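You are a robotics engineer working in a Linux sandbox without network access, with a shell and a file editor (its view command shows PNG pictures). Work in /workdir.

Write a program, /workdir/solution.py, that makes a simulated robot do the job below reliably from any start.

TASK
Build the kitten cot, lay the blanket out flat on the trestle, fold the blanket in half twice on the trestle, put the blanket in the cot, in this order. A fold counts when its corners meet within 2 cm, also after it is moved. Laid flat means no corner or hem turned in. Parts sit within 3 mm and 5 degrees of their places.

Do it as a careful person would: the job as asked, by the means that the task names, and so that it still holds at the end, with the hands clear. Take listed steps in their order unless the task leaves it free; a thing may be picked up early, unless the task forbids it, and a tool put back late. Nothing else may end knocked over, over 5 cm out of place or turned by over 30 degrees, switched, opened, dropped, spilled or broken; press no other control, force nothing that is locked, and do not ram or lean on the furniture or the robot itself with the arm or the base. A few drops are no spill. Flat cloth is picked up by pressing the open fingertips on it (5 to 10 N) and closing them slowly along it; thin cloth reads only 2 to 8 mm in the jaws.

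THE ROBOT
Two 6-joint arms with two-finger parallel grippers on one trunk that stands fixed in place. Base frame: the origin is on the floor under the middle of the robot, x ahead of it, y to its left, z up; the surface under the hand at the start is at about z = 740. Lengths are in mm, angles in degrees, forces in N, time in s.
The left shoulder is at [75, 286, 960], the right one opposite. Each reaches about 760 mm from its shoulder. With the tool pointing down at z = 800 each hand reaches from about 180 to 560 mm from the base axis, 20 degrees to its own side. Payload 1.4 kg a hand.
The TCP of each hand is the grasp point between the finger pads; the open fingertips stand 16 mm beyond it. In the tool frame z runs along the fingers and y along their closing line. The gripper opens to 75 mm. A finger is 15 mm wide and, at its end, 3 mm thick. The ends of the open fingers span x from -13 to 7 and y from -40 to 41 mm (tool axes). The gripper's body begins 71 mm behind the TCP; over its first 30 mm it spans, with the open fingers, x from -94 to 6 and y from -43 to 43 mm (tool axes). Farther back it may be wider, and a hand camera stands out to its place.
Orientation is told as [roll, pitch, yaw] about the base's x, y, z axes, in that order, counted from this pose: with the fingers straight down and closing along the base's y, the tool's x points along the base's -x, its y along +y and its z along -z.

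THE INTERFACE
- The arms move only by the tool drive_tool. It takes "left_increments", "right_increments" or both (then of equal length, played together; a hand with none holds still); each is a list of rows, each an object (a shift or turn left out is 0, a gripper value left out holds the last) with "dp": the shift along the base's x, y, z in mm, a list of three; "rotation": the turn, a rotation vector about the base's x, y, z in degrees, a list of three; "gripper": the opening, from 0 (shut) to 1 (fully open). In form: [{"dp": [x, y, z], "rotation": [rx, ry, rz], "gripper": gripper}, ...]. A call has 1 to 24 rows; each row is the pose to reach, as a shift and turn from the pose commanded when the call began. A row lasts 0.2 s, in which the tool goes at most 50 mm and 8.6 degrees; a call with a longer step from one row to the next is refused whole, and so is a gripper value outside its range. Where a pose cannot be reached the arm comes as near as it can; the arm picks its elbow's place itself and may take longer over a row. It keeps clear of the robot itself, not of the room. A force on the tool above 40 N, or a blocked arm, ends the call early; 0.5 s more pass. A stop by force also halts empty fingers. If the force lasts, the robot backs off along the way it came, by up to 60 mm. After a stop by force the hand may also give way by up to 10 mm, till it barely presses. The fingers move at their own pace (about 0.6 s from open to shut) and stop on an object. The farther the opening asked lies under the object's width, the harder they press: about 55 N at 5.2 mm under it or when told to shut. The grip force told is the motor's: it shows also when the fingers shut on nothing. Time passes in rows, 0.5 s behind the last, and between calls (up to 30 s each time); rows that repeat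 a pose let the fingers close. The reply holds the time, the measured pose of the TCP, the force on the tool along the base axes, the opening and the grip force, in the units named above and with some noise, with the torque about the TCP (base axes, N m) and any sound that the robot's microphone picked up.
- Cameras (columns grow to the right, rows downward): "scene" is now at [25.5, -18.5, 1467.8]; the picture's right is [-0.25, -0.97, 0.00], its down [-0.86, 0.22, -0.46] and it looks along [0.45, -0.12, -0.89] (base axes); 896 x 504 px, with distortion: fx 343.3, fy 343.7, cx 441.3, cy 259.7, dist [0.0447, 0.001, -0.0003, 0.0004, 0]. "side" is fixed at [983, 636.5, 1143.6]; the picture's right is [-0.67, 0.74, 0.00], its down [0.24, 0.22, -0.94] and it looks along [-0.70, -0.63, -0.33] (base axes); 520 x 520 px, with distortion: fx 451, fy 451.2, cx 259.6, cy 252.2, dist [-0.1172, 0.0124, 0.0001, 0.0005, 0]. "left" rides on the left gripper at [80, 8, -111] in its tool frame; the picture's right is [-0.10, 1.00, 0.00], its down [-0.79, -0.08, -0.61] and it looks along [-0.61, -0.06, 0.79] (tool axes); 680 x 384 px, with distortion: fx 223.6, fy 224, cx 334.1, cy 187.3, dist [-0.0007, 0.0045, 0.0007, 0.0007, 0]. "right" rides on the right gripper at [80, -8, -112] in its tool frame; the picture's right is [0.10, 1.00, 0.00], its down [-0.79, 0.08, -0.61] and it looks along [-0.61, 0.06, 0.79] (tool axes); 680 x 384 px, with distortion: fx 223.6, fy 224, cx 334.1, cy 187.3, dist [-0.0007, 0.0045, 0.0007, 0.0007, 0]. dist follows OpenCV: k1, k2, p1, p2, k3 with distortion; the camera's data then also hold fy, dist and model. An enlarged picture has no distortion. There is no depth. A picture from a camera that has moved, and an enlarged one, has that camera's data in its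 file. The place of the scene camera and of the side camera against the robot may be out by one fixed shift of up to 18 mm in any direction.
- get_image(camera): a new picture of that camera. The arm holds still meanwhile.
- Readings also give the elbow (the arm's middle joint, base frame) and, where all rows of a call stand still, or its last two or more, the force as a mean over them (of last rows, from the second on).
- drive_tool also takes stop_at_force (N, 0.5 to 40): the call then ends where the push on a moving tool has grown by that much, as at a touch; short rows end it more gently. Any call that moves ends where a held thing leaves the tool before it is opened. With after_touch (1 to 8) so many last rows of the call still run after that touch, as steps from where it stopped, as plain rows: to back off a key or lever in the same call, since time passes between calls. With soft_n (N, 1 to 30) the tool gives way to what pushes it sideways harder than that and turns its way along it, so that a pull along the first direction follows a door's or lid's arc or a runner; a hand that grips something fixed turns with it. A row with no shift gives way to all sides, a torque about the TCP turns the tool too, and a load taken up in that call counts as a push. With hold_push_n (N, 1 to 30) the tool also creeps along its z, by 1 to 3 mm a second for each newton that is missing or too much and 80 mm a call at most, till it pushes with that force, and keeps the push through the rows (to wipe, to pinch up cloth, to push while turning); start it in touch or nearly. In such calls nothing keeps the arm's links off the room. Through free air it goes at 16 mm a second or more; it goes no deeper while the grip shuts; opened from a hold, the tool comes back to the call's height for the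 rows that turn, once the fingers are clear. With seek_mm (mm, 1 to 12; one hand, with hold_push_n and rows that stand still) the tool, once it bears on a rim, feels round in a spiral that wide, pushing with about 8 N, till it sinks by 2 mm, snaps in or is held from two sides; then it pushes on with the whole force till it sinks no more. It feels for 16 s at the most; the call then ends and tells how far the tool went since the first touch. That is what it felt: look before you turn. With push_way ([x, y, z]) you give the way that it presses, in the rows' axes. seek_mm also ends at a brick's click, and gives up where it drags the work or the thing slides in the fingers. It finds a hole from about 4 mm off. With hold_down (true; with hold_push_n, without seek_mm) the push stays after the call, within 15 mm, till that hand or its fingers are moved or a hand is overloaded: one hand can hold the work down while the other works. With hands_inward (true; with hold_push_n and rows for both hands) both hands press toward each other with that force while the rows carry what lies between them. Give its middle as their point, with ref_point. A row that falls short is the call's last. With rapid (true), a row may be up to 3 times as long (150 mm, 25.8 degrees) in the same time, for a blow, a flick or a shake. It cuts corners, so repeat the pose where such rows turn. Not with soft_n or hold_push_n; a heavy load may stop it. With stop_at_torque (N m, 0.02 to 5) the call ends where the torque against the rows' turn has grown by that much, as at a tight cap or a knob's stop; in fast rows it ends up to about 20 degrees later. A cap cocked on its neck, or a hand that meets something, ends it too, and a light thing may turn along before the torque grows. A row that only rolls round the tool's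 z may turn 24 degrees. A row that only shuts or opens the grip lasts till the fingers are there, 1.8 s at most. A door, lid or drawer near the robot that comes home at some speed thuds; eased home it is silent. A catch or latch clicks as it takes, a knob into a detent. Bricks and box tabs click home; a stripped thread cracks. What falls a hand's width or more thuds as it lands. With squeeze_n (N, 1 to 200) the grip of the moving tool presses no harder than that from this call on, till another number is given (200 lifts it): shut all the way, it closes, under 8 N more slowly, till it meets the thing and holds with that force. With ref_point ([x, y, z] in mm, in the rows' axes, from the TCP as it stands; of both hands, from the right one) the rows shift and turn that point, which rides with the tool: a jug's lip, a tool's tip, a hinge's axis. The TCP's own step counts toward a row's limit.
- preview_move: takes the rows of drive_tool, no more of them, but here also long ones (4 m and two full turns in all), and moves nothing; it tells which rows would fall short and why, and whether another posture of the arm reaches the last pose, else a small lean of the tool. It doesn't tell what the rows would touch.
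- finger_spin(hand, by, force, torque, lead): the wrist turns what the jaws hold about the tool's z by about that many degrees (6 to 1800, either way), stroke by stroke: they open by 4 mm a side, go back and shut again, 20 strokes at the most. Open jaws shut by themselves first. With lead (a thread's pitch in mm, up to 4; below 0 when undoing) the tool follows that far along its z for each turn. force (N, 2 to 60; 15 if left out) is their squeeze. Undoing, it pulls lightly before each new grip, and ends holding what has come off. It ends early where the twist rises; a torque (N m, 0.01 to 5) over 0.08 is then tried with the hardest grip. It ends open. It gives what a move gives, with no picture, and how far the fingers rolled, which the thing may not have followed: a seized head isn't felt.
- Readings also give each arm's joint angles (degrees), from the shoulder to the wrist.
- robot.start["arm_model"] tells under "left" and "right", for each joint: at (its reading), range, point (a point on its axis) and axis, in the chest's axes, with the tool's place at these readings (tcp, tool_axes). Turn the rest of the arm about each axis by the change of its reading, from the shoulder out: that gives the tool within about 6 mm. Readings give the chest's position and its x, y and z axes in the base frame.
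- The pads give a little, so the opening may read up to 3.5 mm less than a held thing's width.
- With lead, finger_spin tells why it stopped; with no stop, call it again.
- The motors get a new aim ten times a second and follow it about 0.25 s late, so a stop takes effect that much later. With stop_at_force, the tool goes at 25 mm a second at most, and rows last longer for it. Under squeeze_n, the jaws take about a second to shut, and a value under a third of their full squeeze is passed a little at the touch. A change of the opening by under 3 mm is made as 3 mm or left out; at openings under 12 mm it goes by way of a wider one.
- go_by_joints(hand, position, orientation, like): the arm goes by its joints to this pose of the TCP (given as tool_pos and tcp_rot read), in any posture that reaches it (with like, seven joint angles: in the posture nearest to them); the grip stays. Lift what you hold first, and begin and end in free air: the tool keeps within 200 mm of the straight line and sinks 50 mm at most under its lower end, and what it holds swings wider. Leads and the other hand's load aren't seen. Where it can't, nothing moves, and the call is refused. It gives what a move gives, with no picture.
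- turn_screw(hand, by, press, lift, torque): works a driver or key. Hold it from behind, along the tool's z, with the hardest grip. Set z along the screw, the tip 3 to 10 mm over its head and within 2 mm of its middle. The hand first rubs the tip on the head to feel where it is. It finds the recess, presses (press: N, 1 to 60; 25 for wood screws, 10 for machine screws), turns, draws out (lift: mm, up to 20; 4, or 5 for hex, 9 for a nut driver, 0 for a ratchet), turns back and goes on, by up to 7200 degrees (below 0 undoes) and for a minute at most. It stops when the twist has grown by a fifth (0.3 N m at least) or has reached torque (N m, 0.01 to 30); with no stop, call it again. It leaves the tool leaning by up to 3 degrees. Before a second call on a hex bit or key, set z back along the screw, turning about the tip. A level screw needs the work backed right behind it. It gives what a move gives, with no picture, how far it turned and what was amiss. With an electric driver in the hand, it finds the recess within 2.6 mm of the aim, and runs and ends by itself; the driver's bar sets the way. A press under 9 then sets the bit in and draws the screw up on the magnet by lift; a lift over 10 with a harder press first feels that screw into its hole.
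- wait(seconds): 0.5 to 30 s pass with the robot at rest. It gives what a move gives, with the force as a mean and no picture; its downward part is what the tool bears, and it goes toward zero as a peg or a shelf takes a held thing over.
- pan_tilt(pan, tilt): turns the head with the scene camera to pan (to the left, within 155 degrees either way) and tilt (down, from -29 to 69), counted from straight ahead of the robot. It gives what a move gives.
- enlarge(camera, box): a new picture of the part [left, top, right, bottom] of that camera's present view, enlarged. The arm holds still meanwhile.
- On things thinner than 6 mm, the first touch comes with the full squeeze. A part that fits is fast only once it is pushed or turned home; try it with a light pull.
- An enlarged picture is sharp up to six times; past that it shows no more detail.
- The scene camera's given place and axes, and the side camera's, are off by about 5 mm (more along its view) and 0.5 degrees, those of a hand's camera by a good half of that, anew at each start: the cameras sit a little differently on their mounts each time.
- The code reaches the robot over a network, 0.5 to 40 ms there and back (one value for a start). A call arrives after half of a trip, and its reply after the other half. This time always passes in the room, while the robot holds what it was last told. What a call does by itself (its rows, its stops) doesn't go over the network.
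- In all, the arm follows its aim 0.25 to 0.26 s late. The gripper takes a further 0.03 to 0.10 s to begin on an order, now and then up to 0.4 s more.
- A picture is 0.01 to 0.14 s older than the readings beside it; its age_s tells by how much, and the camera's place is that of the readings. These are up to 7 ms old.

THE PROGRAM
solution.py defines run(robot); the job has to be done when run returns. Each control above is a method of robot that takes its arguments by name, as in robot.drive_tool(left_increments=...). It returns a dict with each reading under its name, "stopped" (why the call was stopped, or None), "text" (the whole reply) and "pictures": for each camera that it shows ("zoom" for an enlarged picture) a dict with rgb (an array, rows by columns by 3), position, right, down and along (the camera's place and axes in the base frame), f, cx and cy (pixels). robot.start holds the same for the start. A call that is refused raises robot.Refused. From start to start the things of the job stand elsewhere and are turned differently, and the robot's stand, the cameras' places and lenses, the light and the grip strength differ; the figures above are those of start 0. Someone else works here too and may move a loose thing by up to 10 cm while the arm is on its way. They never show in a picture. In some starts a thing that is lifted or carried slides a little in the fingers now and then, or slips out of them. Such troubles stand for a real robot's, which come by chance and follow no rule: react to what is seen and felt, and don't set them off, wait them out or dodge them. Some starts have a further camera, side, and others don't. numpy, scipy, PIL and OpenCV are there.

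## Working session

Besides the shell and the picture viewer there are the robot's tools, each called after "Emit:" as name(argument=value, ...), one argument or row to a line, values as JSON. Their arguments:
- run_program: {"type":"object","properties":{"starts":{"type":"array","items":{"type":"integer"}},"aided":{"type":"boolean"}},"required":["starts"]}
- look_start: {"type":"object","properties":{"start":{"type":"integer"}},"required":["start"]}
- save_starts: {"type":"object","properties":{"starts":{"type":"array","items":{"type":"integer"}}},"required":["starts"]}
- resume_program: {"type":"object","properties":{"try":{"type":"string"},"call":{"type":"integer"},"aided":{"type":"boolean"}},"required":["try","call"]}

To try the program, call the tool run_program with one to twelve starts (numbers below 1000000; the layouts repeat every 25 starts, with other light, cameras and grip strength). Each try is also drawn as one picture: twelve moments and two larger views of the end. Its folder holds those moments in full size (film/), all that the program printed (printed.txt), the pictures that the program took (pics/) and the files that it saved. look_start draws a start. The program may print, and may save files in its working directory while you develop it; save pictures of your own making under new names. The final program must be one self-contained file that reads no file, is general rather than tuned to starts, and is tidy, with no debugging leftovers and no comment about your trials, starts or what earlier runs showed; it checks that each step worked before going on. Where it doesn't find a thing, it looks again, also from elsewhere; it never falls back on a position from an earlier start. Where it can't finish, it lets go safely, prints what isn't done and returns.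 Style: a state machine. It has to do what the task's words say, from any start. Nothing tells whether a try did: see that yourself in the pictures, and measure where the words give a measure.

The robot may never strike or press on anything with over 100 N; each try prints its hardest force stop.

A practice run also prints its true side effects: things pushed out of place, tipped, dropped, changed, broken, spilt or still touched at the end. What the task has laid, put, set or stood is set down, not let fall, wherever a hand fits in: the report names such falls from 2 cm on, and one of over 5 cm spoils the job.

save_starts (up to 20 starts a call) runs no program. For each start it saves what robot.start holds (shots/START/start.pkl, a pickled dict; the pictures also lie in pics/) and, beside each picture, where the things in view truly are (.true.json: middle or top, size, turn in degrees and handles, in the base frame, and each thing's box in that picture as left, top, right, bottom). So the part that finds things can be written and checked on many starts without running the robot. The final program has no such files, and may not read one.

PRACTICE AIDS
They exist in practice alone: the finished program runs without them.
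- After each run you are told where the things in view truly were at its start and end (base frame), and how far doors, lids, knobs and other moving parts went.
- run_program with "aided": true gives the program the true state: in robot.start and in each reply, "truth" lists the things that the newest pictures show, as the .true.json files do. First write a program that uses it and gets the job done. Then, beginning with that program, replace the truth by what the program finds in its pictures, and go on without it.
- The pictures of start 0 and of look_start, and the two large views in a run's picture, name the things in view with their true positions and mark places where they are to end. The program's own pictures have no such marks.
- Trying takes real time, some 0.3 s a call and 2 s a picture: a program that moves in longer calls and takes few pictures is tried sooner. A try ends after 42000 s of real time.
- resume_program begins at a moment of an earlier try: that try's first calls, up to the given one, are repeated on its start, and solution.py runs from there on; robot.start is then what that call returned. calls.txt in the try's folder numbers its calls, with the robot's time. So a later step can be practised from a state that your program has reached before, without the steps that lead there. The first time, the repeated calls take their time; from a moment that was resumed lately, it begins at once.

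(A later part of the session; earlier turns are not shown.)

View /tmp/m.png

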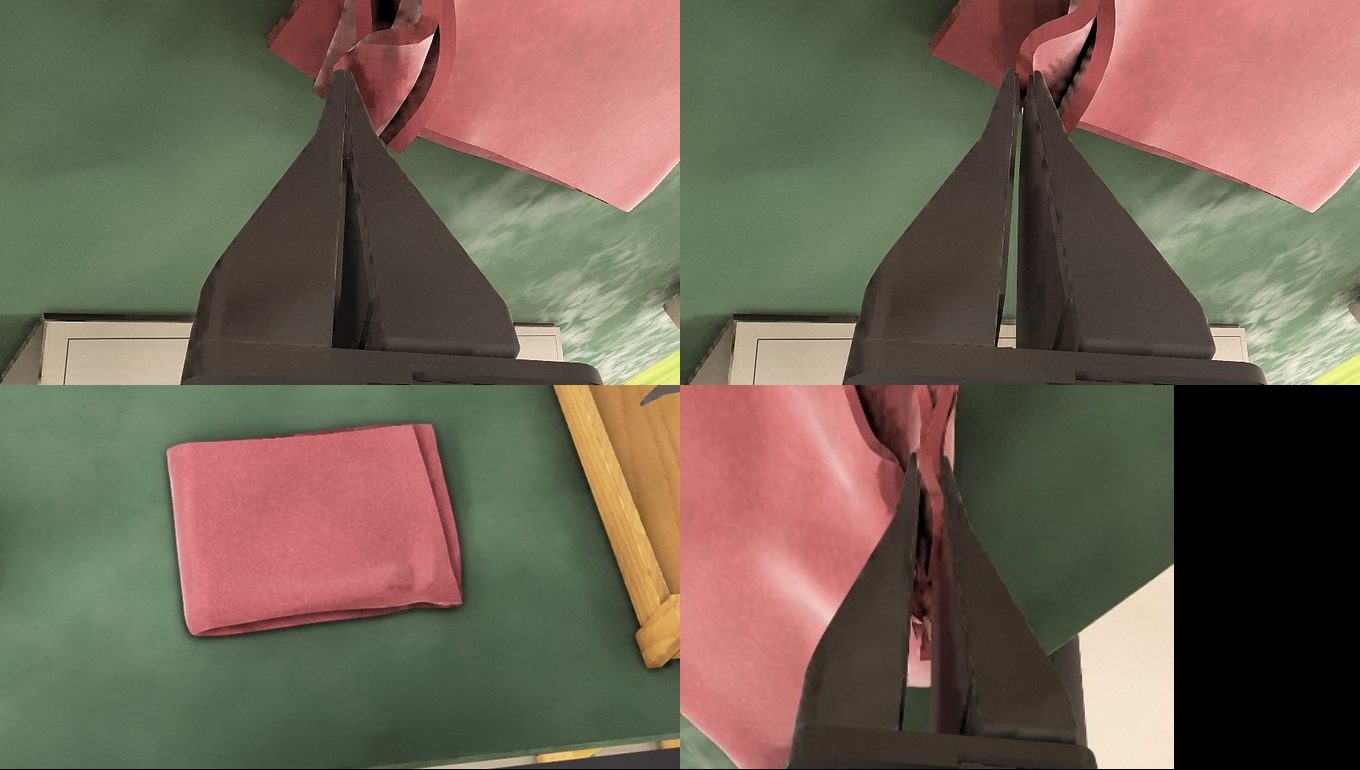

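```bash
cd /workdir && wc -l src/*.py dev/*.py && cat src/h_cloth.py
```

```text
   203 src/a_base.py
   220 src/b_shapes.py
    81 src/c_room.py
   245 src/d_rig.py
   400 src/e_survey.py
   111 src/f_reach.py
   388 src/g_build.py
   280 src/h_cloth.py
   114 src/i_fold.py
    14 src/j_job.py
    16 dev/exp.py
    36 dev/layouts.py
   184 dev/lib.py
    27 dev/mk_fits.py
    12 dev/mos.py
    22 dev/off_build.py
    23 dev/off_cloth.py
    14 dev/off_fold.py
    11 dev/pics.py
    13 dev/pstat.py
    24 dev/room2.py
    12 dev/sheet.py
    33 dev/t_fits.py
  2483 total


# ---------------------------------------------------------------- handling the blanket

LONG, SHORT = 520.0, 380.0
DIAGONAL = np.hypot(LONG, SHORT)
HEM = np.r_[block((-SHORT / 2, SHORT / 2), np.linspace(-LONG / 2, LONG / 2, 19), [0]),
            block(np.linspace(-SHORT / 2, SHORT / 2, 14), (-LONG / 2, -LONG / 3, LONG / 3, LONG / 2), [0])]
P = dict(depth=44, clear=16, press=8, follow=0.5, wipe=0, tension=12, nod=5)


def trailing(length, laid, friction=0.3):
    """How far beyond a cloth's free end, and how high, it is held so that a part of it lies taut."""
    pull, hanging = friction * laid + 1e-3, length - laid
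    return laid + pull * np.arcsinh(hanging / pull), np.hypot(hanging, pull) - pull


class Nip:
    """Where the fingers are to meet on the cloth, and from how far before and beyond that point along a heading."""

    def __init__(self, point, closing, before, beyond=0.0, care=(1, 0.7, 4), nod=0.0):
        self.point, self.closing, self.care, self.nod = at_height(point, TABLE_Z), closing, care, nod
        self.opening, self.back = before + beyond, (before - beyond) / 2

    def facing(self, way):
        """Counts the closing line from that end which is nearer to a heading, so that the cloth isn't twisted."""
        if abs(wrap(self.closing - way)) > 90:
            self.closing, self.back, self.nod = self.closing + 180, -self.back, -self.nod
        return self


def corner_nip(point, inward, layers=1):
    depth, nod = {1: (44, 0), 2: (48, 5), 4: (54, Q["nod4"])}[layers]
    return Nip(point + depth * toward(inward), inward, (depth + 14) / np.cos(np.radians(nod)), nod=nod)


def approaches(nips, later):
    return {hand: [Station(nip.point + 85 * EZ, nip.closing, nip.nod, (0.4, 0.2, 0.4), FREE, nip.opening, 6, nip.back),
                   Station(nip.point + (2 + nip.nod / 3 * np.sign(nip.nod)) * EZ, nip.closing, nip.nod, nip.care, pinching(nip.nod),
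                           nip.opening, 2, nip.back, 0)] + (later[hand] if later else []) for hand, nip in nips.items()}


class Cloth:
    """Pinches, carries and lays the blanket."""

    def __init__(self, rig, scene):
        self.rig, self.scene = rig, scene
        self.flips, self.spot, self.run_up = {}, None, 0.0

    def at(self, away, left, up=0.0):
        return apply(self.spot, (away, left, up))

    def local(self, points):
        return apply(inverse(self.spot), points)

    def way(self, degrees=0.0):
        return heading(self.spot[:3, 0]) + degrees

    def choose_spot(self, cot):
        """Picks the place for the flat blanket: clear of the edges and of the things, in sight and near."""
        scene, eye = self.scene, self.rig.view.eye
        spots = scene.table @ np.concatenate([frame(turn(EZ, yaw), block(np.arange(-190, -60, 6), np.arange(-130, 150, 8), [0]))
                                              for yaw in range(-12, 13, 3)])
        points = apply(spots, HEM)
        things = scene.boxes("table", "blanket", "cot", *scene.seated) + Boxes([(cot, np.concatenate(COT))])
        edges = (scene.table_size / 2 + 5 - np.abs(apply(inverse(scene.table), points)[..., :2])).min(-1)
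        over_beam = eye + (points - eye) * (eye[2] - 899) / (eye[2] - TABLE_Z)
        room = np.minimum.reduce([edges, things.distance(points + 10 * EZ), BODY.distance(over_beam - 30 * EZ) + 5]).min(1)
        scores = np.minimum(room, 22 + room / 4) - 0.15 * norm(spots[:, :2, 3] - (250, 0))
        self.spot = spots[np.argmax(scores)]
        self.run_up = max(far for far in range(0, 51, 5)
                          if not far or things.distance(apply(self.spot, HEM[HEM[:, 0] > 150] + (far, 0, 10))).min() > 3)
        trace("spot", self.spot[:3, 3], self.way(), room[np.argmax(scores)], self.run_up)

    def look(self):
        region = apply(self.spot, HEM * (1.1, 1.1, 1))
        self.scene.expect_blanket(region)
        self.scene.step_aside([hand for hand in HANDS if hand not in self.flips], region)
        outline = self.scene.find_blanket()
        trace("blanket", outline.area / LONG / SHORT, outline=outline)
        return outline

    def plan(self, stations, flips=None):
        cost, paths, flips = plan_paths(self.rig, stations, self.scene.boxes("table", "blanket"), flips,
                                        any(hand not in stations for hand in self.flips))
        if not np.isfinite(cost):
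            raise Trouble("the blanket is out of reach")
        for hand in paths:
            if OTHER[hand] not in {**paths, **self.flips}:
                self.scene.make_way(hand, paths[hand])
        return paths, flips

    def effort(self, nips, later=None):
        return plan_paths(self.rig, approaches(nips, later), self.scene.boxes("table", "blanket"), None,
                          any(hand not in nips for hand in self.flips))[0]

    def take(self, nips, later):
        for _ in range(2):
            if self.pinch({hand: nip for hand, nip in nips.items() if hand not in self.flips}, None if self.flips else later):
                return
        raise Trouble("the fingers got no hold of the blanket")

    def pinch(self, nips, later=None):
        """Presses the open fingertips on the cloth, closes them slowly and lifts; later are stations to go on to."""
        rig = self.rig
        paths, flips = self.plan(approaches(nips, later))
        downs = {hand: path[1] for hand, path in paths.items()}
        shut = {hand: shift(P["follow"] * (nips[hand].point - tip(pose))) @ pose for hand, pose in downs.items()}
        rig.travel({hand: path[0] for hand, path in paths.items()}, self.scene.boxes(),
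                   {hand: nip.opening for hand, nip in nips.items()}, more=True)
        rig.move({hand: shift(22 * EZ) @ pose for hand, pose in downs.items()})
        rig.move(downs, bias=rig.sag(nips), more=True)
        free = {hand: rig.bias[hand] for hand in nips}
        rig.stay(nips, bias={hand: rig.lean(hand, -P["press"] * EZ) for hand in nips}, rows=2)
        trace("pressed", [(tip(rig.pose(h)) - tip(rig.goal[h]), rig.goal[h][:3, 2]) for h in nips])
        with contextlib.suppress(Stopped):
            rig.move(shut, {hand: (nip.opening, 0) for hand, nip in nips.items()}, rows=9, more=True)
            rig.stay(nips, rows=2, more=True)
            rig.move({hand: shift(45 * EZ) @ pose for hand, pose in shut.items()}, bias=free, pace=0.5)
        trace("pinched", list(P.values()), [(h[0], rig.gap(h), (tip(rig.pose(h)) - nips[h].point).astype(int)) for h in nips], grips=(rig, nips))
        self.flips.update({hand: flips[hand] for hand in nips if 0.8 < rig.gap(hand) < 35 and not rig.opening[hand]})
        return all(hand in self.flips for hand in nips)

    def carry(self, stations, **options):
        self.rig.move(self.plan(stations, self.flips)[0], **options)
        if not options.get("more") and any(self.rig.gap(hand) < 0.8 for hand in stations):
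            raise Trouble("the blanket slipped out")

    def line(self, course, **options):
        """Stations for both hands from rows of (away, span, up)."""
        return {hand: [Station(self.at(away, SIDE[hand] * span / 2, up), self.way(), **options)
                       for away, span, up in course] for hand in HANDS}

    def span(self):
        return norm(tip(self.rig.pose("left")) - tip(self.rig.pose("right")))

    def stretch(self):
        """Lifts the blanket and parts the hands until it is taut between them; gives their distance."""
        rig = self.rig
        self.carry(self.line([(60, max(self.span(), 350), 420)]), pace=0.6)
        while True:
            across = tip(rig.goal["left"]) - tip(rig.goal["right"])
            if norm(across) > min(self.span() + 22, DIAGONAL):
                trace("taut", norm(across), self.span())
                return self.span()
            rig.move({hand: shift(20 * SIDE[hand] * unit(across)) @ rig.goal[hand] for hand in HANDS})

    def lay(self, place, ends, hanging, run, splay=30, low=10, turned=0):
        """Lands the hanging cloth's hem at a place and draws the hands back from there, so far at most.

        ends tells how far to the left each hand is.
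        """
        course = [(0, hanging + 25)] + [trailing(hanging, share * hanging) for share in (0.04, 0.2, 0.4, 0.6, 0.75)]
        course = [(back, up) for back, up in course if back < run] + [(run, low)] * int(run > hanging - 15)
        stations = {hand: [Station(apply(place, (-back, left, up)), heading(place[:3, 0]) + turned - splay * np.sign(left) * (up < 100),
                                   15 * (up < 100), (0.3, 0.3, 0.3), opening=20, margin=12 if up > 100 else 4)
                           for back, up in course] for hand, left in ends.items()}
        paths = self.plan(stations, self.flips)[0]
        self.rig.move({hand: path[0] for hand, path in paths.items()}, pace=0.3)
        self.rig.stay(paths, bias=self.rig.sag(paths, 0.7), rows=4, more=True)
        self.rig.move({hand: path[1:] for hand, path in paths.items()}, pace=0.45)
        trace("laid", [tip(self.rig.pose(h)).astype(int) for h in HANDS], hands=["left", "right"])

    def let_go(self, outward):
        """Opens hands and strokes the cloth out with them, each toward a heading."""
        rig, stations = self.rig, {}
        flips = {hand: self.flips[hand] for hand in outward}
        for hand, way in outward.items():
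            closing, point = heading(rig.goal[hand][:3, 1]) + 180 * flips[hand], tip(rig.goal[hand])
            stations[hand] = [Station(point + out * toward(way) + up * EZ, closing, care=(0.4, 0.15, 0.15), opening=30, margin=2)
                              for out, up in ((15 + P["wipe"], 0), (15 + P["wipe"], 45), (10, 110))]
        paths = self.plan(stations, flips)[0]
        rig.move({hand: shift(10 * toward(way)) @ rig.goal[hand] for hand, way in outward.items()},
                 dict.fromkeys(outward, 30), rows=4, more=True)
        self.flips = {hand: flip for hand, flip in self.flips.items() if hand not in outward}
        rig.move(paths, pace=0.5)

    def put_down(self):
        """Lowers what the hands still hold of the blanket onto the trestle."""
        self.flips = {hand: flip for hand, flip in self.flips.items() if 0.8 < self.rig.gap(hand) < 35}
        if self.flips:
            height = max(tip(self.rig.goal[hand])[2] for hand in self.flips) - TABLE_Z
            stations = self.line([(20, 260, height), (-90, 260, 40)])
            self.carry({hand: stations[hand] for hand in self.flips}, pace=0.5, more=True)
            self.let_go({hand: self.way(90 * SIDE[hand]) for hand in self.flips})

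    def grab(self, tips):
        """Pinches up a tip of the outline with each hand named; after a miss it looks where that tip has got to."""
        for attempt in range(3):
            if attempt:
                seen = self.look().tips()
                tips = {hand: min(seen, key=lambda t: norm(t.point - old.point) - 40 * t.score)
                        for hand, old in tips.items() if hand not in self.flips}
            vary()
            if self.pinch({hand: corner_nip(t.point, t.inward).facing(self.way()) for hand, t in tips.items()},
                          self.line([(100, LONG, 400)])):
                return
        raise Trouble("the fingers got no hold of the blanket")


class Spreader:
    """Lays the blanket out flat."""

    def __init__(self, cloth):
        self.cloth, self.rig, self.trust = cloth, cloth.rig, {}

    def take(self, tips):
        self.cloth.grab(tips)
        self.trust.update({hand: t.score for hand, t in tips.items()})

    def take_by_the_tail(self, outline):
        """Hangs the blanket from one hand and draws it aside, so that the other gets its lowest corner."""
        cloth = self.cloth
        best = max(outline.tips(), key=lambda t: norm(t.point - outline.points.mean(0)) + 200 * (t.score > 0.6)
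                   + 3 * min(t.point[0] - 225, 0))
        hand = "right" if cloth.local(best.point)[1] < 100 else "left"
        side = -SIDE[hand]
        self.take({hand: best})
        start = at_height((best.point + cloth.at(-50, 150 * side)) / 2, TABLE_Z + 300)
        for points, pace in (([start, cloth.at(-80, 150 * side, 520), cloth.at(-80, 150 * side, 670)], 0.6),
                             ([cloth.at(-70, 140 * side, 630), cloth.at(0, -115 * side, 380), cloth.at(30, -290 * side, 370)], 0.4)):
            cloth.carry({hand: [Station(point, cloth.way(), care=(0.1, 0.15, 0.15)) for point in points]}, pace=pace)
        self.take({OTHER[hand]: max(cloth.look().tips(), key=lambda t: t.point @ toward(cloth.way(100 * side)) + 80 * t.score)})

    def long_edge(self, tips):
        """The two tips, by hand, that look most like the ends of a long edge; None if no two do."""
        pairs = [(a, b) for a, b in itertools.permutations(tips, 2) if min(a.score, b.score) > 0.25
                 and LONG - 70 < norm(a.point - b.point) < LONG + 25 and (a.point - b.point) @ self.cloth.spot[:3, 1] > 300]
        return dict(zip(HANDS, max(pairs, key=lambda pair: sum(t.score + self.cloth.local(t.point)[0] / 600 for t in pair)))) if pairs else None

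    def lay_out(self):
        """Lays the blanket down from both hands; trades a hold for a free corner until they have a long edge."""
        cloth, rig = self.cloth, self.rig
        outward = {hand: cloth.way(135 * SIDE[hand]) for hand in HANDS}
        for _ in range(4):
            span = cloth.stretch()
            hanging = min(LONG * SHORT / (span + 30), LONG) - 5
            cloth.lay(cloth.spot @ shift(SHORT / 2 + cloth.run_up, 0, 0),
                      {hand: SIDE[hand] * min(span + P["tension"], LONG + 20) / 2 for hand in HANDS},
                      hanging, min(SHORT + cloth.run_up - 15, hanging + 60))
            holds = {hand: tip(rig.pose(hand)) for hand in HANDS}
            tips = [t for t in cloth.look().tips() if (t.point - holds["left"]) @ cloth.spot[:3, 0] > 150]
            if not tips or self.long_edge(tips):
                break
            kept, corner = min(itertools.product(HANDS, tips), key=lambda choice: (
                min(abs(norm(choice[1].point - holds[choice[0]]) + 30 - LONG) / 100, 1)
                - 1.5 * min(self.trust[choice[0]] / 0.5, 1) - 3 * min(choice[1].score / 0.5, 1)))
            trace("trade", kept, self.trust, corner.point, corner.score, norm(corner.point - holds[kept]))
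            cloth.let_go({OTHER[kept]: outward[OTHER[kept]]})
            self.trust[kept] *= 0.5
            self.take({OTHER[kept]: corner})
        else:
            raise Trouble("no long edge of the blanket was found")
        cloth.let_go(outward)

    def corners(self, outline):
        """The outline's outermost tips, counter-clockwise from the near right one."""
        return [max(outline.tips(), key=lambda t: t.point @ toward(self.cloth.way(angle)) + 30 * t.score)
                for angle in (-135, -45, 45, 135)]

    def is_flat(self, outline):
        tips = self.corners(outline)
        points = np.array([t.point for t in tips])
        sides = np.roll(points, -1, 0) - points
        dents = np.abs(np.cross(unit(sides), outline.points[:, None] - points)[..., 2]).min(1)
        trace("flat", norm(sides), dents.max(), np.array([t.score for t in tips]))
        return (norm(sides) > np.tile((SHORT, LONG), 2) - 25).all() and dents.max() < 20 and min(t.score for t in tips) > 0.3

    def spread(self):
        """One round of laying the blanket out; tells whether it already lay flat."""
        outline = self.cloth.look()
        if self.is_flat(outline):
            return True
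        edge = self.long_edge(outline.tips())
        if edge:
            self.take(edge)
        else:
            self.take_by_the_tail(outline)
        self.lay_out()
        return False
```

```bash
cd /workdir && cat src/i_fold.py src/j_job.py dev/exp.py solution.py
```

```text
# ---------------------------------------------------------------- folding

Q = dict(lead=11, off=22, nod4=22, wall=30, low=26)


def rectangle(outline, way):
    """Where the four sides of an outline meet, counter-clockwise from the near right as seen along a heading."""
    points, lines = outline.points[:, :2], []
    box = cv2.boxPoints(cv2.minAreaRect(points.astype(np.float32))).astype(float)
    box = np.array([box[np.argmax(unit(box - box.mean(0)) @ toward(way + angle)[:2])] for angle in (-135, -45, 45, 135)])
    for start, end in zip(box, np.roll(box, -1, 0)):
        along = unit(end - start)
        run, inset = (points - start) @ along, (points - start) @ (-along[1], along[0])
        side = points[(inset < inset[np.abs(run - norm(end - start) / 2) < 30].min() + 25) & (run > 30) & (run < norm(end - start) - 30)]
        x, y, *point = cv2.fitLine(side.astype(np.float32), cv2.DIST_HUBER, 0, 0.01, 0.01).ravel()
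        lines.append((-y, x, np.dot((-y, x), point)))
    return np.array([at_height(np.linalg.solve([a[:2], b[:2]], [a[2], b[2]]), TABLE_Z) for a, b in zip(np.roll(lines, 1, 0), lines)])


class Fold:
    """The way of the hands that bring one edge of the lying blanket over onto the opposite one.

    corners run counter-clockwise from the right end of the edge that is lifted, as seen along the fold;
    sides tells for each hand whether it takes the left end (1) or the right one (-1).
    """

    def __init__(self, corners, sides, layers, drag):
        self.sides, self.layers, self.low = sides, layers, 6 + 10 * layers
        start, end = corners[[0, 3]].mean(0), corners[[1, 2]].mean(0)
        self.way, self.length = heading(end - start), norm(end - start)
        self.ends = {hand: corners[(3 + side) // 2] - drag * toward(self.way) for hand, side in sides.items()}
        self.nips = {hand: corner_nip(corners[(3 + 3 * side) // 2], self.way - 45 * side, layers).facing(self.way)
                     for hand, side in sides.items()}
        lying, free, half = self.length / 2 + 40, self.length - 25, norm(corners[3] - corners[0]) / 2 - 14
        line = self.length - drag - lying
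        high = np.interp(lying, *trailing(free, np.linspace(0, free - 1, 50)))
        course = [(12 + line / 4, 0.4 * high), (0.6 * line, 0.75 * high), (line, high), (line, free - lying + 35)]
        self.lift = {hand: [Station(start + turn(EZ, self.way) @ (run, side * half, up), self.way, give=30) for run, up in course]
                     for hand, side in sides.items()}
        for row in self.lift.values():
            row[-1].shown = np.array(list(self.ends.values()))

    def descent(self):
        return {hand: [Station(self.ends[hand] + Q["off"] * toward(self.way - 135 * side) - share * self.length / 2 * toward(self.way)
                               + (self.low + 0.375 * share * self.length) * EZ, self.way + 40 * side * (1 - share),
                               -15 * (share < 0.3), (0.3, 0.3, 0.3), opening=20, margin=4, give=0)
                       for share in (0.8, 0.45, 0.15, 0)] for hand, side in self.sides.items()}

    def course(self):
        return {hand: self.lift[hand][2:] + row[1::2] for hand, row in self.descent().items()}


class Folder:
    """Folds the flat blanket twice and lays it in the cot."""

    def __init__(self, cloth):
        self.cloth, self.rig, self.scene = cloth, cloth.rig, cloth.scene

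    def fold(self, folds, leads):
        """Makes the easiest of some folds; leads tells how far each corner is to land from the one that is seen."""
        cloth, rig = self.cloth, self.rig
        fold = min(folds, key=lambda fold: cloth.effort(fold.nips, fold.course())) if folds[1:] else folds[0]
        trace("fold", fold.sides, fold.ends)
        cloth.take(fold.nips, fold.course())
        cloth.carry(fold.lift, pace=0.4)
        tips = [t for t in cloth.look().tips() if t.score > 0.02]
        moves = {}
        for hand, side in fold.sides.items():
            seen = [at_height(t.point - fold.ends[hand], 0) for t in tips if abs(wrap(t.inward - fold.way + 135 * side)) < 25]
            if seen and min(map(norm, seen)) < 70:
                moves[hand] = min(seen, key=norm)
        trace("moves", moves)
        if not moves:
            raise Trouble("the corners that are to be met are not in sight")
        for hand, side in fold.sides.items():
            fold.ends[hand] += moves[hand if hand in moves else OTHER[hand]] + turn(EZ, fold.way) @ leads[side]
        paths = cloth.plan(fold.descent(), cloth.flips)[0]
        rig.move({hand: path[:-1] for hand, path in paths.items()}, pace=0.4)
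        rig.move({hand: path[-1] for hand, path in paths.items()}, pace=0.3, bias=rig.sag(HANDS, 0.7))
        rig.settle(HANDS, 5, 1)
        trace("laid", [(tip(rig.pose(h)).astype(int), (tip(rig.pose(h)) - tip(rig.goal[h])).astype(int), rig.goal[h][:3, 2]) for h in HANDS], hands=HANDS)
        cloth.let_go({hand: fold.way + 45 * side for hand, side in fold.sides.items()})

    def corners(self):
        return rectangle(self.cloth.look(), self.cloth.way())

    def fold_once(self, corners):
        self.fold([Fold(corners, {"left": 1, "right": -1}, 1, SHORT / 2 - 45)], dict.fromkeys((1, -1), (0, -Q["lead"], 0)))

    def fold_twice(self, corners):
        drag = np.clip(-170 - corners[1, 1], 30, LONG / 2 - 25)
        self.fold([Fold(np.roll(corners, 1, 0), {"left": side, "right": -side}, 2, drag) for side in (1, -1)],
                  {1: (-Q["lead"] - 3, 0, 0), -1: (0, 0, 0)})

    def tuck_in(self, corners, hand="right"):
        """Carries the folded blanket by its four corners, and lays it along the cot's diagonal."""
        cloth, rig, cot = self.cloth, self.rig, self.scene.cot
        stack, way = corners[1], heading(corners[3] - corners[1])
        inward = heading(cot[:3, 1]) + np.degrees(np.arctan2(SHORT, LONG))
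        end = apply(cot, (136 - Q["wall"], -167 + Q["wall"], COT_FLOOR)) + 25 * toward(inward)
        hanging = DIAGONAL / 2 - 22
        lift = [Station(stack + run * toward(way) + up * EZ, way) for run, up in ((50, 150), (200, hanging + 40), (200, hanging + 130))]
        course = [(60, hanging + 105), (0, hanging + 25)] + [trailing(hanging, share * hanging) for share in (0.04, 0.2, 0.4, 0.6, 0.75)]
        lay = [Station(end + (hanging + 20 - run) * toward(inward) + up * EZ, inward, 15 * (up < 100), (0.3, 0.3, 0.3), opening=20, margin=4)
               for run, up in course + [(hanging + 20, Q["low"])]]
        cloth.take({hand: corner_nip(stack, heading(unit(corners[0] - stack) + unit(corners[2] - stack)), 4)}, {hand: lift[1:] + lay[1::3]})
        cloth.carry({hand: lift + lay[:2]}, pace=0.4)
        rig.stay([hand], bias=rig.sag([hand], 0.7), rows=4)
        trace("hanging", tip(rig.pose(hand)), hands=["side", "scene"])
        cloth.carry({hand: lay[2:]}, pace=0.4)
        trace("laid", tip(rig.pose(hand)), tip(rig.goal[hand]), hands=["right", "side"])
        cloth.let_go({hand: inward + 180})


def make_room(scene, builder, cloth, home):
    aside = shift(-100 * scene.table[:3, 1]) @ home
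    cloth.choose_spot(aside)
    spot = Boxes([(cloth.spot, np.r_[HEM - 500 * EZ, HEM + 500 * EZ])])

    def crowded(cot):
        return max(min(45, spot.distance(apply(aside, COT_RIM)).min()) - spot.distance(apply(cot, COT_RIM)).min(), 0)

    for allowed in (8, 12, 20):
        if crowded(scene.cot) > allowed:
            builder.drag_cot(lambda cot: crowded(cot) / 5 + norm(apply(cot, FEET) - apply(home, FEET)).max() / 60, 4000)
    cloth.choose_spot(scene.cot)
from lib import *
def resumed(robot,run,call):
    return restore(robot,f'/workdir/runs/{run}_start{start_no()}/cp{call}.pkl')
def pop():
    L=open('/workdir/dev/queue.txt').read().strip().split('\n'); open('/workdir/dev/queue.txt','w').write('\n'.join(L[1:])); log('BEGIN',time.ctime(),L[0]); return L[0]
def true_corners(): return np.array(SPY[0].T['blanket']['own_corners'],float)
def state(c,tag):
    """offsets from the bottom corner: along the long side outward, across outward, height"""
    o=c.look(); C=true_corners(); way=c.way() if tag!='COT' else heading(c.scene.cot[:3,0]); R=rectangle(o,way); sides=norm(np.roll(R,-1,0)-R).astype(int)
    u=unit(R[1]+R[0]-R[2]-R[3]); A=np.array([u,np.cross(EZ,u),EZ]).T; rel=lambda i,j:((C[c.ids[i]]-at_height(C[c.ids[j]],740))@A).round().astype(int).tolist()
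    if tag=='FLAT': c.ids=[int(np.argmin(norm(C-r))) for r in R]; log('FOLD0',sides,[int(norm((C[i]-r)[:2])) for i,r in zip(c.ids,R)]); return R
    if tag=='1': log('FOLD1',sides,'A',rel(3,2),'B',rel(0,1))
    else: log('FOLD'+tag,sides,rel(0,1),rel(3,1),rel(2,1),'max',int(max(norm((a-b)[:2]) for a in C for b in C)))
    ps=[c.rig.close_up(R[k]+block((-75,45),(-60,60),[10])+(0,15*s,0),0) for k,s in ((1,1),(2,-1))[:1+(tag=='1')]] if tag!='COT' else [c.rig.close_up(C.mean(0)+block((-60,60),(-60,60),[0]),0)]
    pickle.dump((tag,[{**p.__dict__,'rgb':u8(p)} for p in [o.picture]+ps],R,C[c.ids]),open(f'z{SPY[0].n:03d}.pkl','wb')); trace('zoom',img=np.concatenate([u8(p) for p in ps],1))
    return R
import sys; sys.path.insert(0,'/workdir/dev')
from exp import *
@guard
def run(robot):
    exec(pop(),{**globals(),'robot':robot}); log('END',time.ctime())
```

```bash
cd /workdir && cat src/d_rig.py
```

```text
# ---------------------------------------------------------------- the robot

class Trouble(Exception):
    """A step did not work out."""


class Stopped(Trouble):
    """The robot ended a move early."""


class Calibration:
    """How an arm's readings differ from where it is: a shift, and a zero and a gain for each joint."""

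    SPREAD = np.r_[12, 12, 6, 0.5, 0.5, 0.5, 3, 3, 3, np.full(6, 0.008)]
    MIDDLE = np.array([0, 30, 90, 40, 0, 0])

    def __init__(self, hand, values=np.zeros(15)):
        self.hand, self.values = hand, values

    def _error(self, joints):
        return self.values[3:9] + self.values[9:] * (joints - self.MIDDLE)

    def joints(self, told):
        joints = solve_arm(self.hand, shift(self.values[:3]) @ told)[0]
        return joints + self._error(joints)

    def told(self, joints):
        return shift(-self.values[:3]) @ tool_pose(self.hand, joints - self._error(joints))


class Rig:
    """Moves the arms to absolute poses and takes pictures, both corrected by what it has measured."""

    ROW_MM, ROW_DEGREES, ROWS = 46.0, 7.8, 24
    STIFFNESS = np.array([80.0, 80.0, 80.0, 10.0, 10.0, 10.0]) * 1000

    def __init__(self, robot):
        self.robot = robot
        self.reading = robot.start
        self.calibration = {hand: Calibration(hand) for hand in HANDS}
        self.bias = unbiased(HANDS)
        self.command = {hand: self.told(hand) for hand in HANDS}
        self.sent, self.goal, self.queue = dict(self.command), dict(self.command), []
        self.opening = {hand: self.gap(hand) for hand in HANDS}
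        self.load = {hand: () for hand in HANDS}
        self.gains, self.correction = np.ones(3), np.eye(4)
        self.view = Picture(robot.start["pictures"]["scene"])
        self.hand_views = {hand: Picture(robot.start["pictures"][hand], correction=inverse(self.told(hand)))
                           for hand in HANDS}

    def told(self, hand):
        rotation = Rotation.from_euler("xyz", self.reading[hand + "_tcp_rot"], True).as_matrix()
        return frame(rotation @ DOWN, self.reading[hand + "_tool_pos"])

    def solve(self, hand, poses):
        joints, slack = solve_arm(hand, poses)
        return joints, np.minimum(slack, solve_arm(hand, self.calibration[hand].told(joints))[1])

    def joints(self, hand):
        return self.calibration[hand].joints(self.told(hand))

    def pose(self, hand):
        return tool_pose(hand, self.joints(hand))

    def gap(self, hand):
        return self.reading[hand + "_finger_gap"]

    def posture(self, hand):
        return solve_arm(hand, self.goal[hand])[0]

    def balls(self, hand):
        return arm_balls(hand, self.posture(hand), self.opening[hand], self.load[hand])

    def lean(self, hand, force):
        """The bias with which the soft joints push with a force at the fingertips."""
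        tips = tip(tool_pose(hand, self.posture(hand) + np.r_[np.zeros((1, 6)), 0.1 * np.eye(6)]))
        return self.bias[hand] + np.degrees((tips[1:] - tips[0]) / np.radians(0.1) @ force / self.STIFFNESS)

    def play(self, paths, grips=None, pace=1.0, bias=None, rows=1, more=False, **options):
        """Plays joint paths of equal length together, easing in and out.

        grips gives a hand's opening, or its openings spread over the move; bias the joint angles
        by which the command is to lie past the path's end. With more, the move goes out with the next one.
        """
        bias = {hand: (bias or {}).get(hand, self.bias[hand]) for hand in paths}
        motor, effort = {}, 1e-6
        for hand, path in paths.items():
            aims = solve_arm(hand, self.calibration[hand].told(path))[0]
            first = solve_arm(hand, self.command[hand])[0] - aims[0]
            motor[hand] = np.clip(aims + np.linspace(first, bias[hand], len(path)), *MOTOR_RANGE[hand].T)
            poses = tool_pose(hand, motor[hand])
            turns = Rotation.from_matrix(poses[1:, :3, :3] @ poses[:-1, :3, :3].swapaxes(1, 2)).magnitude()
            effort = np.maximum.reduce([effort + 0 * turns, np.degrees(turns) / self.ROW_DEGREES,
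                                        norm(np.diff(poses[:, :3, 3], axis=0)) / self.ROW_MM / pace,
                                        np.abs(np.diff(motor[hand], axis=0)).max(1) / 12.0])
        spent = np.r_[0, np.cumsum(effort)]
        rows = max(rows, int(np.ceil(spent[-1] + min(2.0, 1.5 * np.sqrt(spent[-1])))))
        speeds = np.minimum(np.minimum(np.arange(1, rows + 1), np.arange(rows, 0, -1)), 3)
        while spent[-1] * speeds.max() / speeds.sum() > 1:
            speeds = np.insert(speeds, len(speeds) // 2, speeds.max())
        marks = spent[-1] * np.cumsum(speeds) / speeds.sum()
        rows = [{} for _ in marks]
        for hand, path in paths.items():
            track = tool_pose(hand, np.stack([np.interp(marks, spent, q) for q in motor[hand].T], 1))
            grip = np.ravel((grips or {}).get(hand, self.opening[hand]))
            openings = np.interp(np.linspace(0, 1, len(marks) + 1)[1:], np.linspace(0, 1, len(grip)), grip)
            for row, pose, opening in zip(rows, track, openings):
                row[hand] = pose, opening
            self.command[hand], self.opening[hand] = rows[-1][hand]
            self.goal[hand], self.bias[hand] = tool_pose(hand, path[-1]), bias[hand]
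        self.queue += rows
        while self.queue and not more:
            self._send(options)

    def _send(self, options):
        rows, self.queue = self.queue[:self.ROWS], self.queue[self.ROWS:]
        hands = [hand for hand in HANDS if any(hand in row for row in rows)]
        increments = {}
        for hand in hands:
            start, step = self.sent[hand], {"dp": [0, 0, 0]}
            for row in rows:
                if hand in row:
                    pose, opening = row[hand]
                    step = {"dp": (pose[:3, 3] - start[:3, 3]).round(3).tolist(),
                            "rotation": turn_vector(pose[:3, :3] @ start[:3, :3].T).round(3).tolist(),
                            "gripper": float(np.clip(opening / 75.0, 0, 1))}
                    self.sent[hand] = pose
                increments.setdefault(hand + "_increments", []).append(step)
        self.reading = self.robot.drive_tool(**increments, **options)
        stop = self.reading["stopped"]
        short = "out of reach" in self.reading["text"] and re.search(r"\b%d\b" % len(rows), self.reading["text"].split("can:")[1].split("(")[0])
        if stop or short:
            self.queue = []
            for hand in HANDS:
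                self.stand(hand)
            raise Stopped(stop or "a pose was out of reach")

    def stand(self, hand):
        """Commands a hand to where it is, so that its command is known again after a stop."""
        pose, reading = self.told(hand), self.reading
        with contextlib.suppress(self.robot.Refused):
            self.reading = self.robot.go_by_joints(hand=hand, position=reading[hand + "_tool_pos"],
                                                   orientation=reading[hand + "_tcp_rot"], like=reading[hand + "_joint angles"])
        trace("stand", hand, self.reading is not reading, apart(pose, self.told(hand)))
        self.sent[hand] = self.command[hand] = pose
        self.goal[hand], self.bias[hand] = tool_pose(hand, self.calibration[hand].joints(pose)), np.zeros(6)
        self.opening[hand] = self.gap(hand) * (self.reading[hand + "_grasp_force"] < 10)

    def move(self, goals, grips=None, **options):
        """Moves hands in straight lines, each to a pose or through equally many poses."""
        self.play({hand: solve_arm(hand, dense([self.goal[hand], *np.reshape(goal, (-1, 4, 4))]))[0]
                   for hand, goal in goals.items()}, grips, **options)

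    def stay(self, hands, grips=None, **options):
        self.move({hand: self.goal[hand] for hand in hands}, grips, **options)

    def sag(self, hands, share=1.0):
        """The bias that takes out what leaves the hands off their goals."""
        return {hand: np.clip(self.bias[hand] + share * (self.posture(hand) - self.joints(hand)),
                              -MOST_BIAS, MOST_BIAS) for hand in hands}

    def settle(self, hands, tolerance=2.0, rounds=3):
        probes = np.array([(0, 0, 16), (60, 0, 0), (0, 60, 0)])
        for _ in range(rounds):
            off = [hand for hand in hands
                   if norm(apply(self.goal[hand], probes) - apply(self.pose(hand), probes)).max() > tolerance]
            if off:
                self.stay(off, bias=self.sag(off))

    def detours(self, hand, start, end):
        """Pairs of postures to pass on the way: the straight way first, then ever wider ones."""
        rng, thirds, ends = np.random.default_rng(0), np.linspace(start, end, 4)[1:3], tool_pose(hand, np.array([start, end]))
        yield thirds
        for attempt in range(1, 300):
            lift = np.array([0, -1, -0.3, 0, 0, 0]) * min(attempt, 4) * 6
            stray = (rng.normal(size=6) + 0.5 * rng.normal(size=(2, 6))) * min(max(attempt - 4, 0) ** 0.7 * 2, 40)
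            stops = np.clip(thirds + lift + stray, *(MOTOR_RANGE[hand] + (6, -6)).T)
            yield stops
            aside = shift(rng.normal((0, 0, 40), min(30 + 2 * attempt, 110), (2, 3)))
            joints, slack = self.solve(hand, aside @ ends @ shift(-50 * EZ))
            yield np.where(slack[:, None] > 5, joints, stops)

    def route(self, hand, end, boxes, opening, margin):
        """A clear joint path to a posture; None if there is none."""
        start, other = self.posture(hand), self.balls(OTHER[hand])

        def room(path):
            balls = arm_balls(hand, path, opening, self.load[hand])
            return np.minimum(clearance(balls, boxes), between(balls, other) - 14)

        shares = np.linspace(0, 1, 49)
        ends = np.minimum(room(np.array([start, end])) - 2, margin)
        needed = np.interp(shares, [0, 0.25, 0.75, 1], [ends[0], margin, margin, ends[1]])
        if between(arm_balls(hand, end, opening), other) < -15:
            return None
        for stops in self.detours(hand, start, end):
            path = np.stack([np.interp(shares, np.linspace(0, 1, 4), q) for q in np.r_[[start], stops, [end]].T], 1)
            wrists = arm_points(hand, path)[0][:, 3] - ARM_BASE[hand]
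            ahead = wrists[:, 0] * np.cos(np.radians(path[:, 0])) + wrists[:, 1] * np.sin(np.radians(path[:, 0]))
            if ahead.min() > min(80, ahead[0] - 1, ahead[-1] - 1) and (room(path) >= needed).all():
                return path
        return None if margin < 15 else self.route(hand, end, boxes, opening, margin / 2)

    def travel(self, goals, boxes, grips=None, **options):
        """Takes hands through free air to poses, together where their ways are clear of each other."""
        openings = {**self.opening, **(grips or {})}
        paths = {hand: self.route(hand, solve_arm(hand, pose)[0], boxes, openings[hand], 26) for hand, pose in goals.items()}
        paths = {hand: path for hand, path in paths.items() if path is not None}
        if not paths:
            raise Trouble("no clear way for the arm")
        if len(paths) == 2:
            gaps = between(*(arm_balls(hand, paths[hand], 75, self.load[hand]) for hand in HANDS))
            if gaps.min() < min(35, gaps[0] - 2, gaps[-1] - 2):
                paths.popitem()
        self.play(paths, grips, bias=unbiased(hand for hand in paths if not len(self.load[hand])), **options)
        if len(paths) < len(goals):
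            self.travel({hand: pose for hand, pose in goals.items() if hand not in paths}, boxes, grips, **options)

    def look(self):
        self.view = Picture(self.robot.get_image(camera="scene")["pictures"]["scene"], self.gains, self.correction)
        return self.view

    def close_up(self, points, margin=4, camera="scene"):
        view, gains, correction = self.view, self.gains, self.correction
        if camera in HANDS:
            view, gains, correction = self.hand_views[camera], 1.0, self.pose(camera) @ inverse(self.told(camera))
            points = apply(inverse(self.pose(camera)), points)
        pixels = view.pixels(points)
        low = np.clip(pixels.min(0) - margin, 0, view.size - 20)
        high = np.clip(pixels.max(0) + margin, low + 20, view.size)
        reply = self.robot.enlarge(camera=camera, box=[int(v) for v in np.r_[low, high]])
        return Picture(reply["pictures"]["zoom"], gains, correction)


def unbiased(hands):
    return {hand: np.zeros(6) for hand in hands}


def dense(poses, steps=8):
    """Tool poses between the given ones, with the fingertips going in straight lines."""
    ends = np.asarray(poses) @ shift(TIP)
    between_them = [blend(a, b, (i + 1) / steps) for a, b in zip(ends, ends[1:]) for i in range(steps)]
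    return np.array([ends[0]] + between_them) @ shift(-TIP)
```

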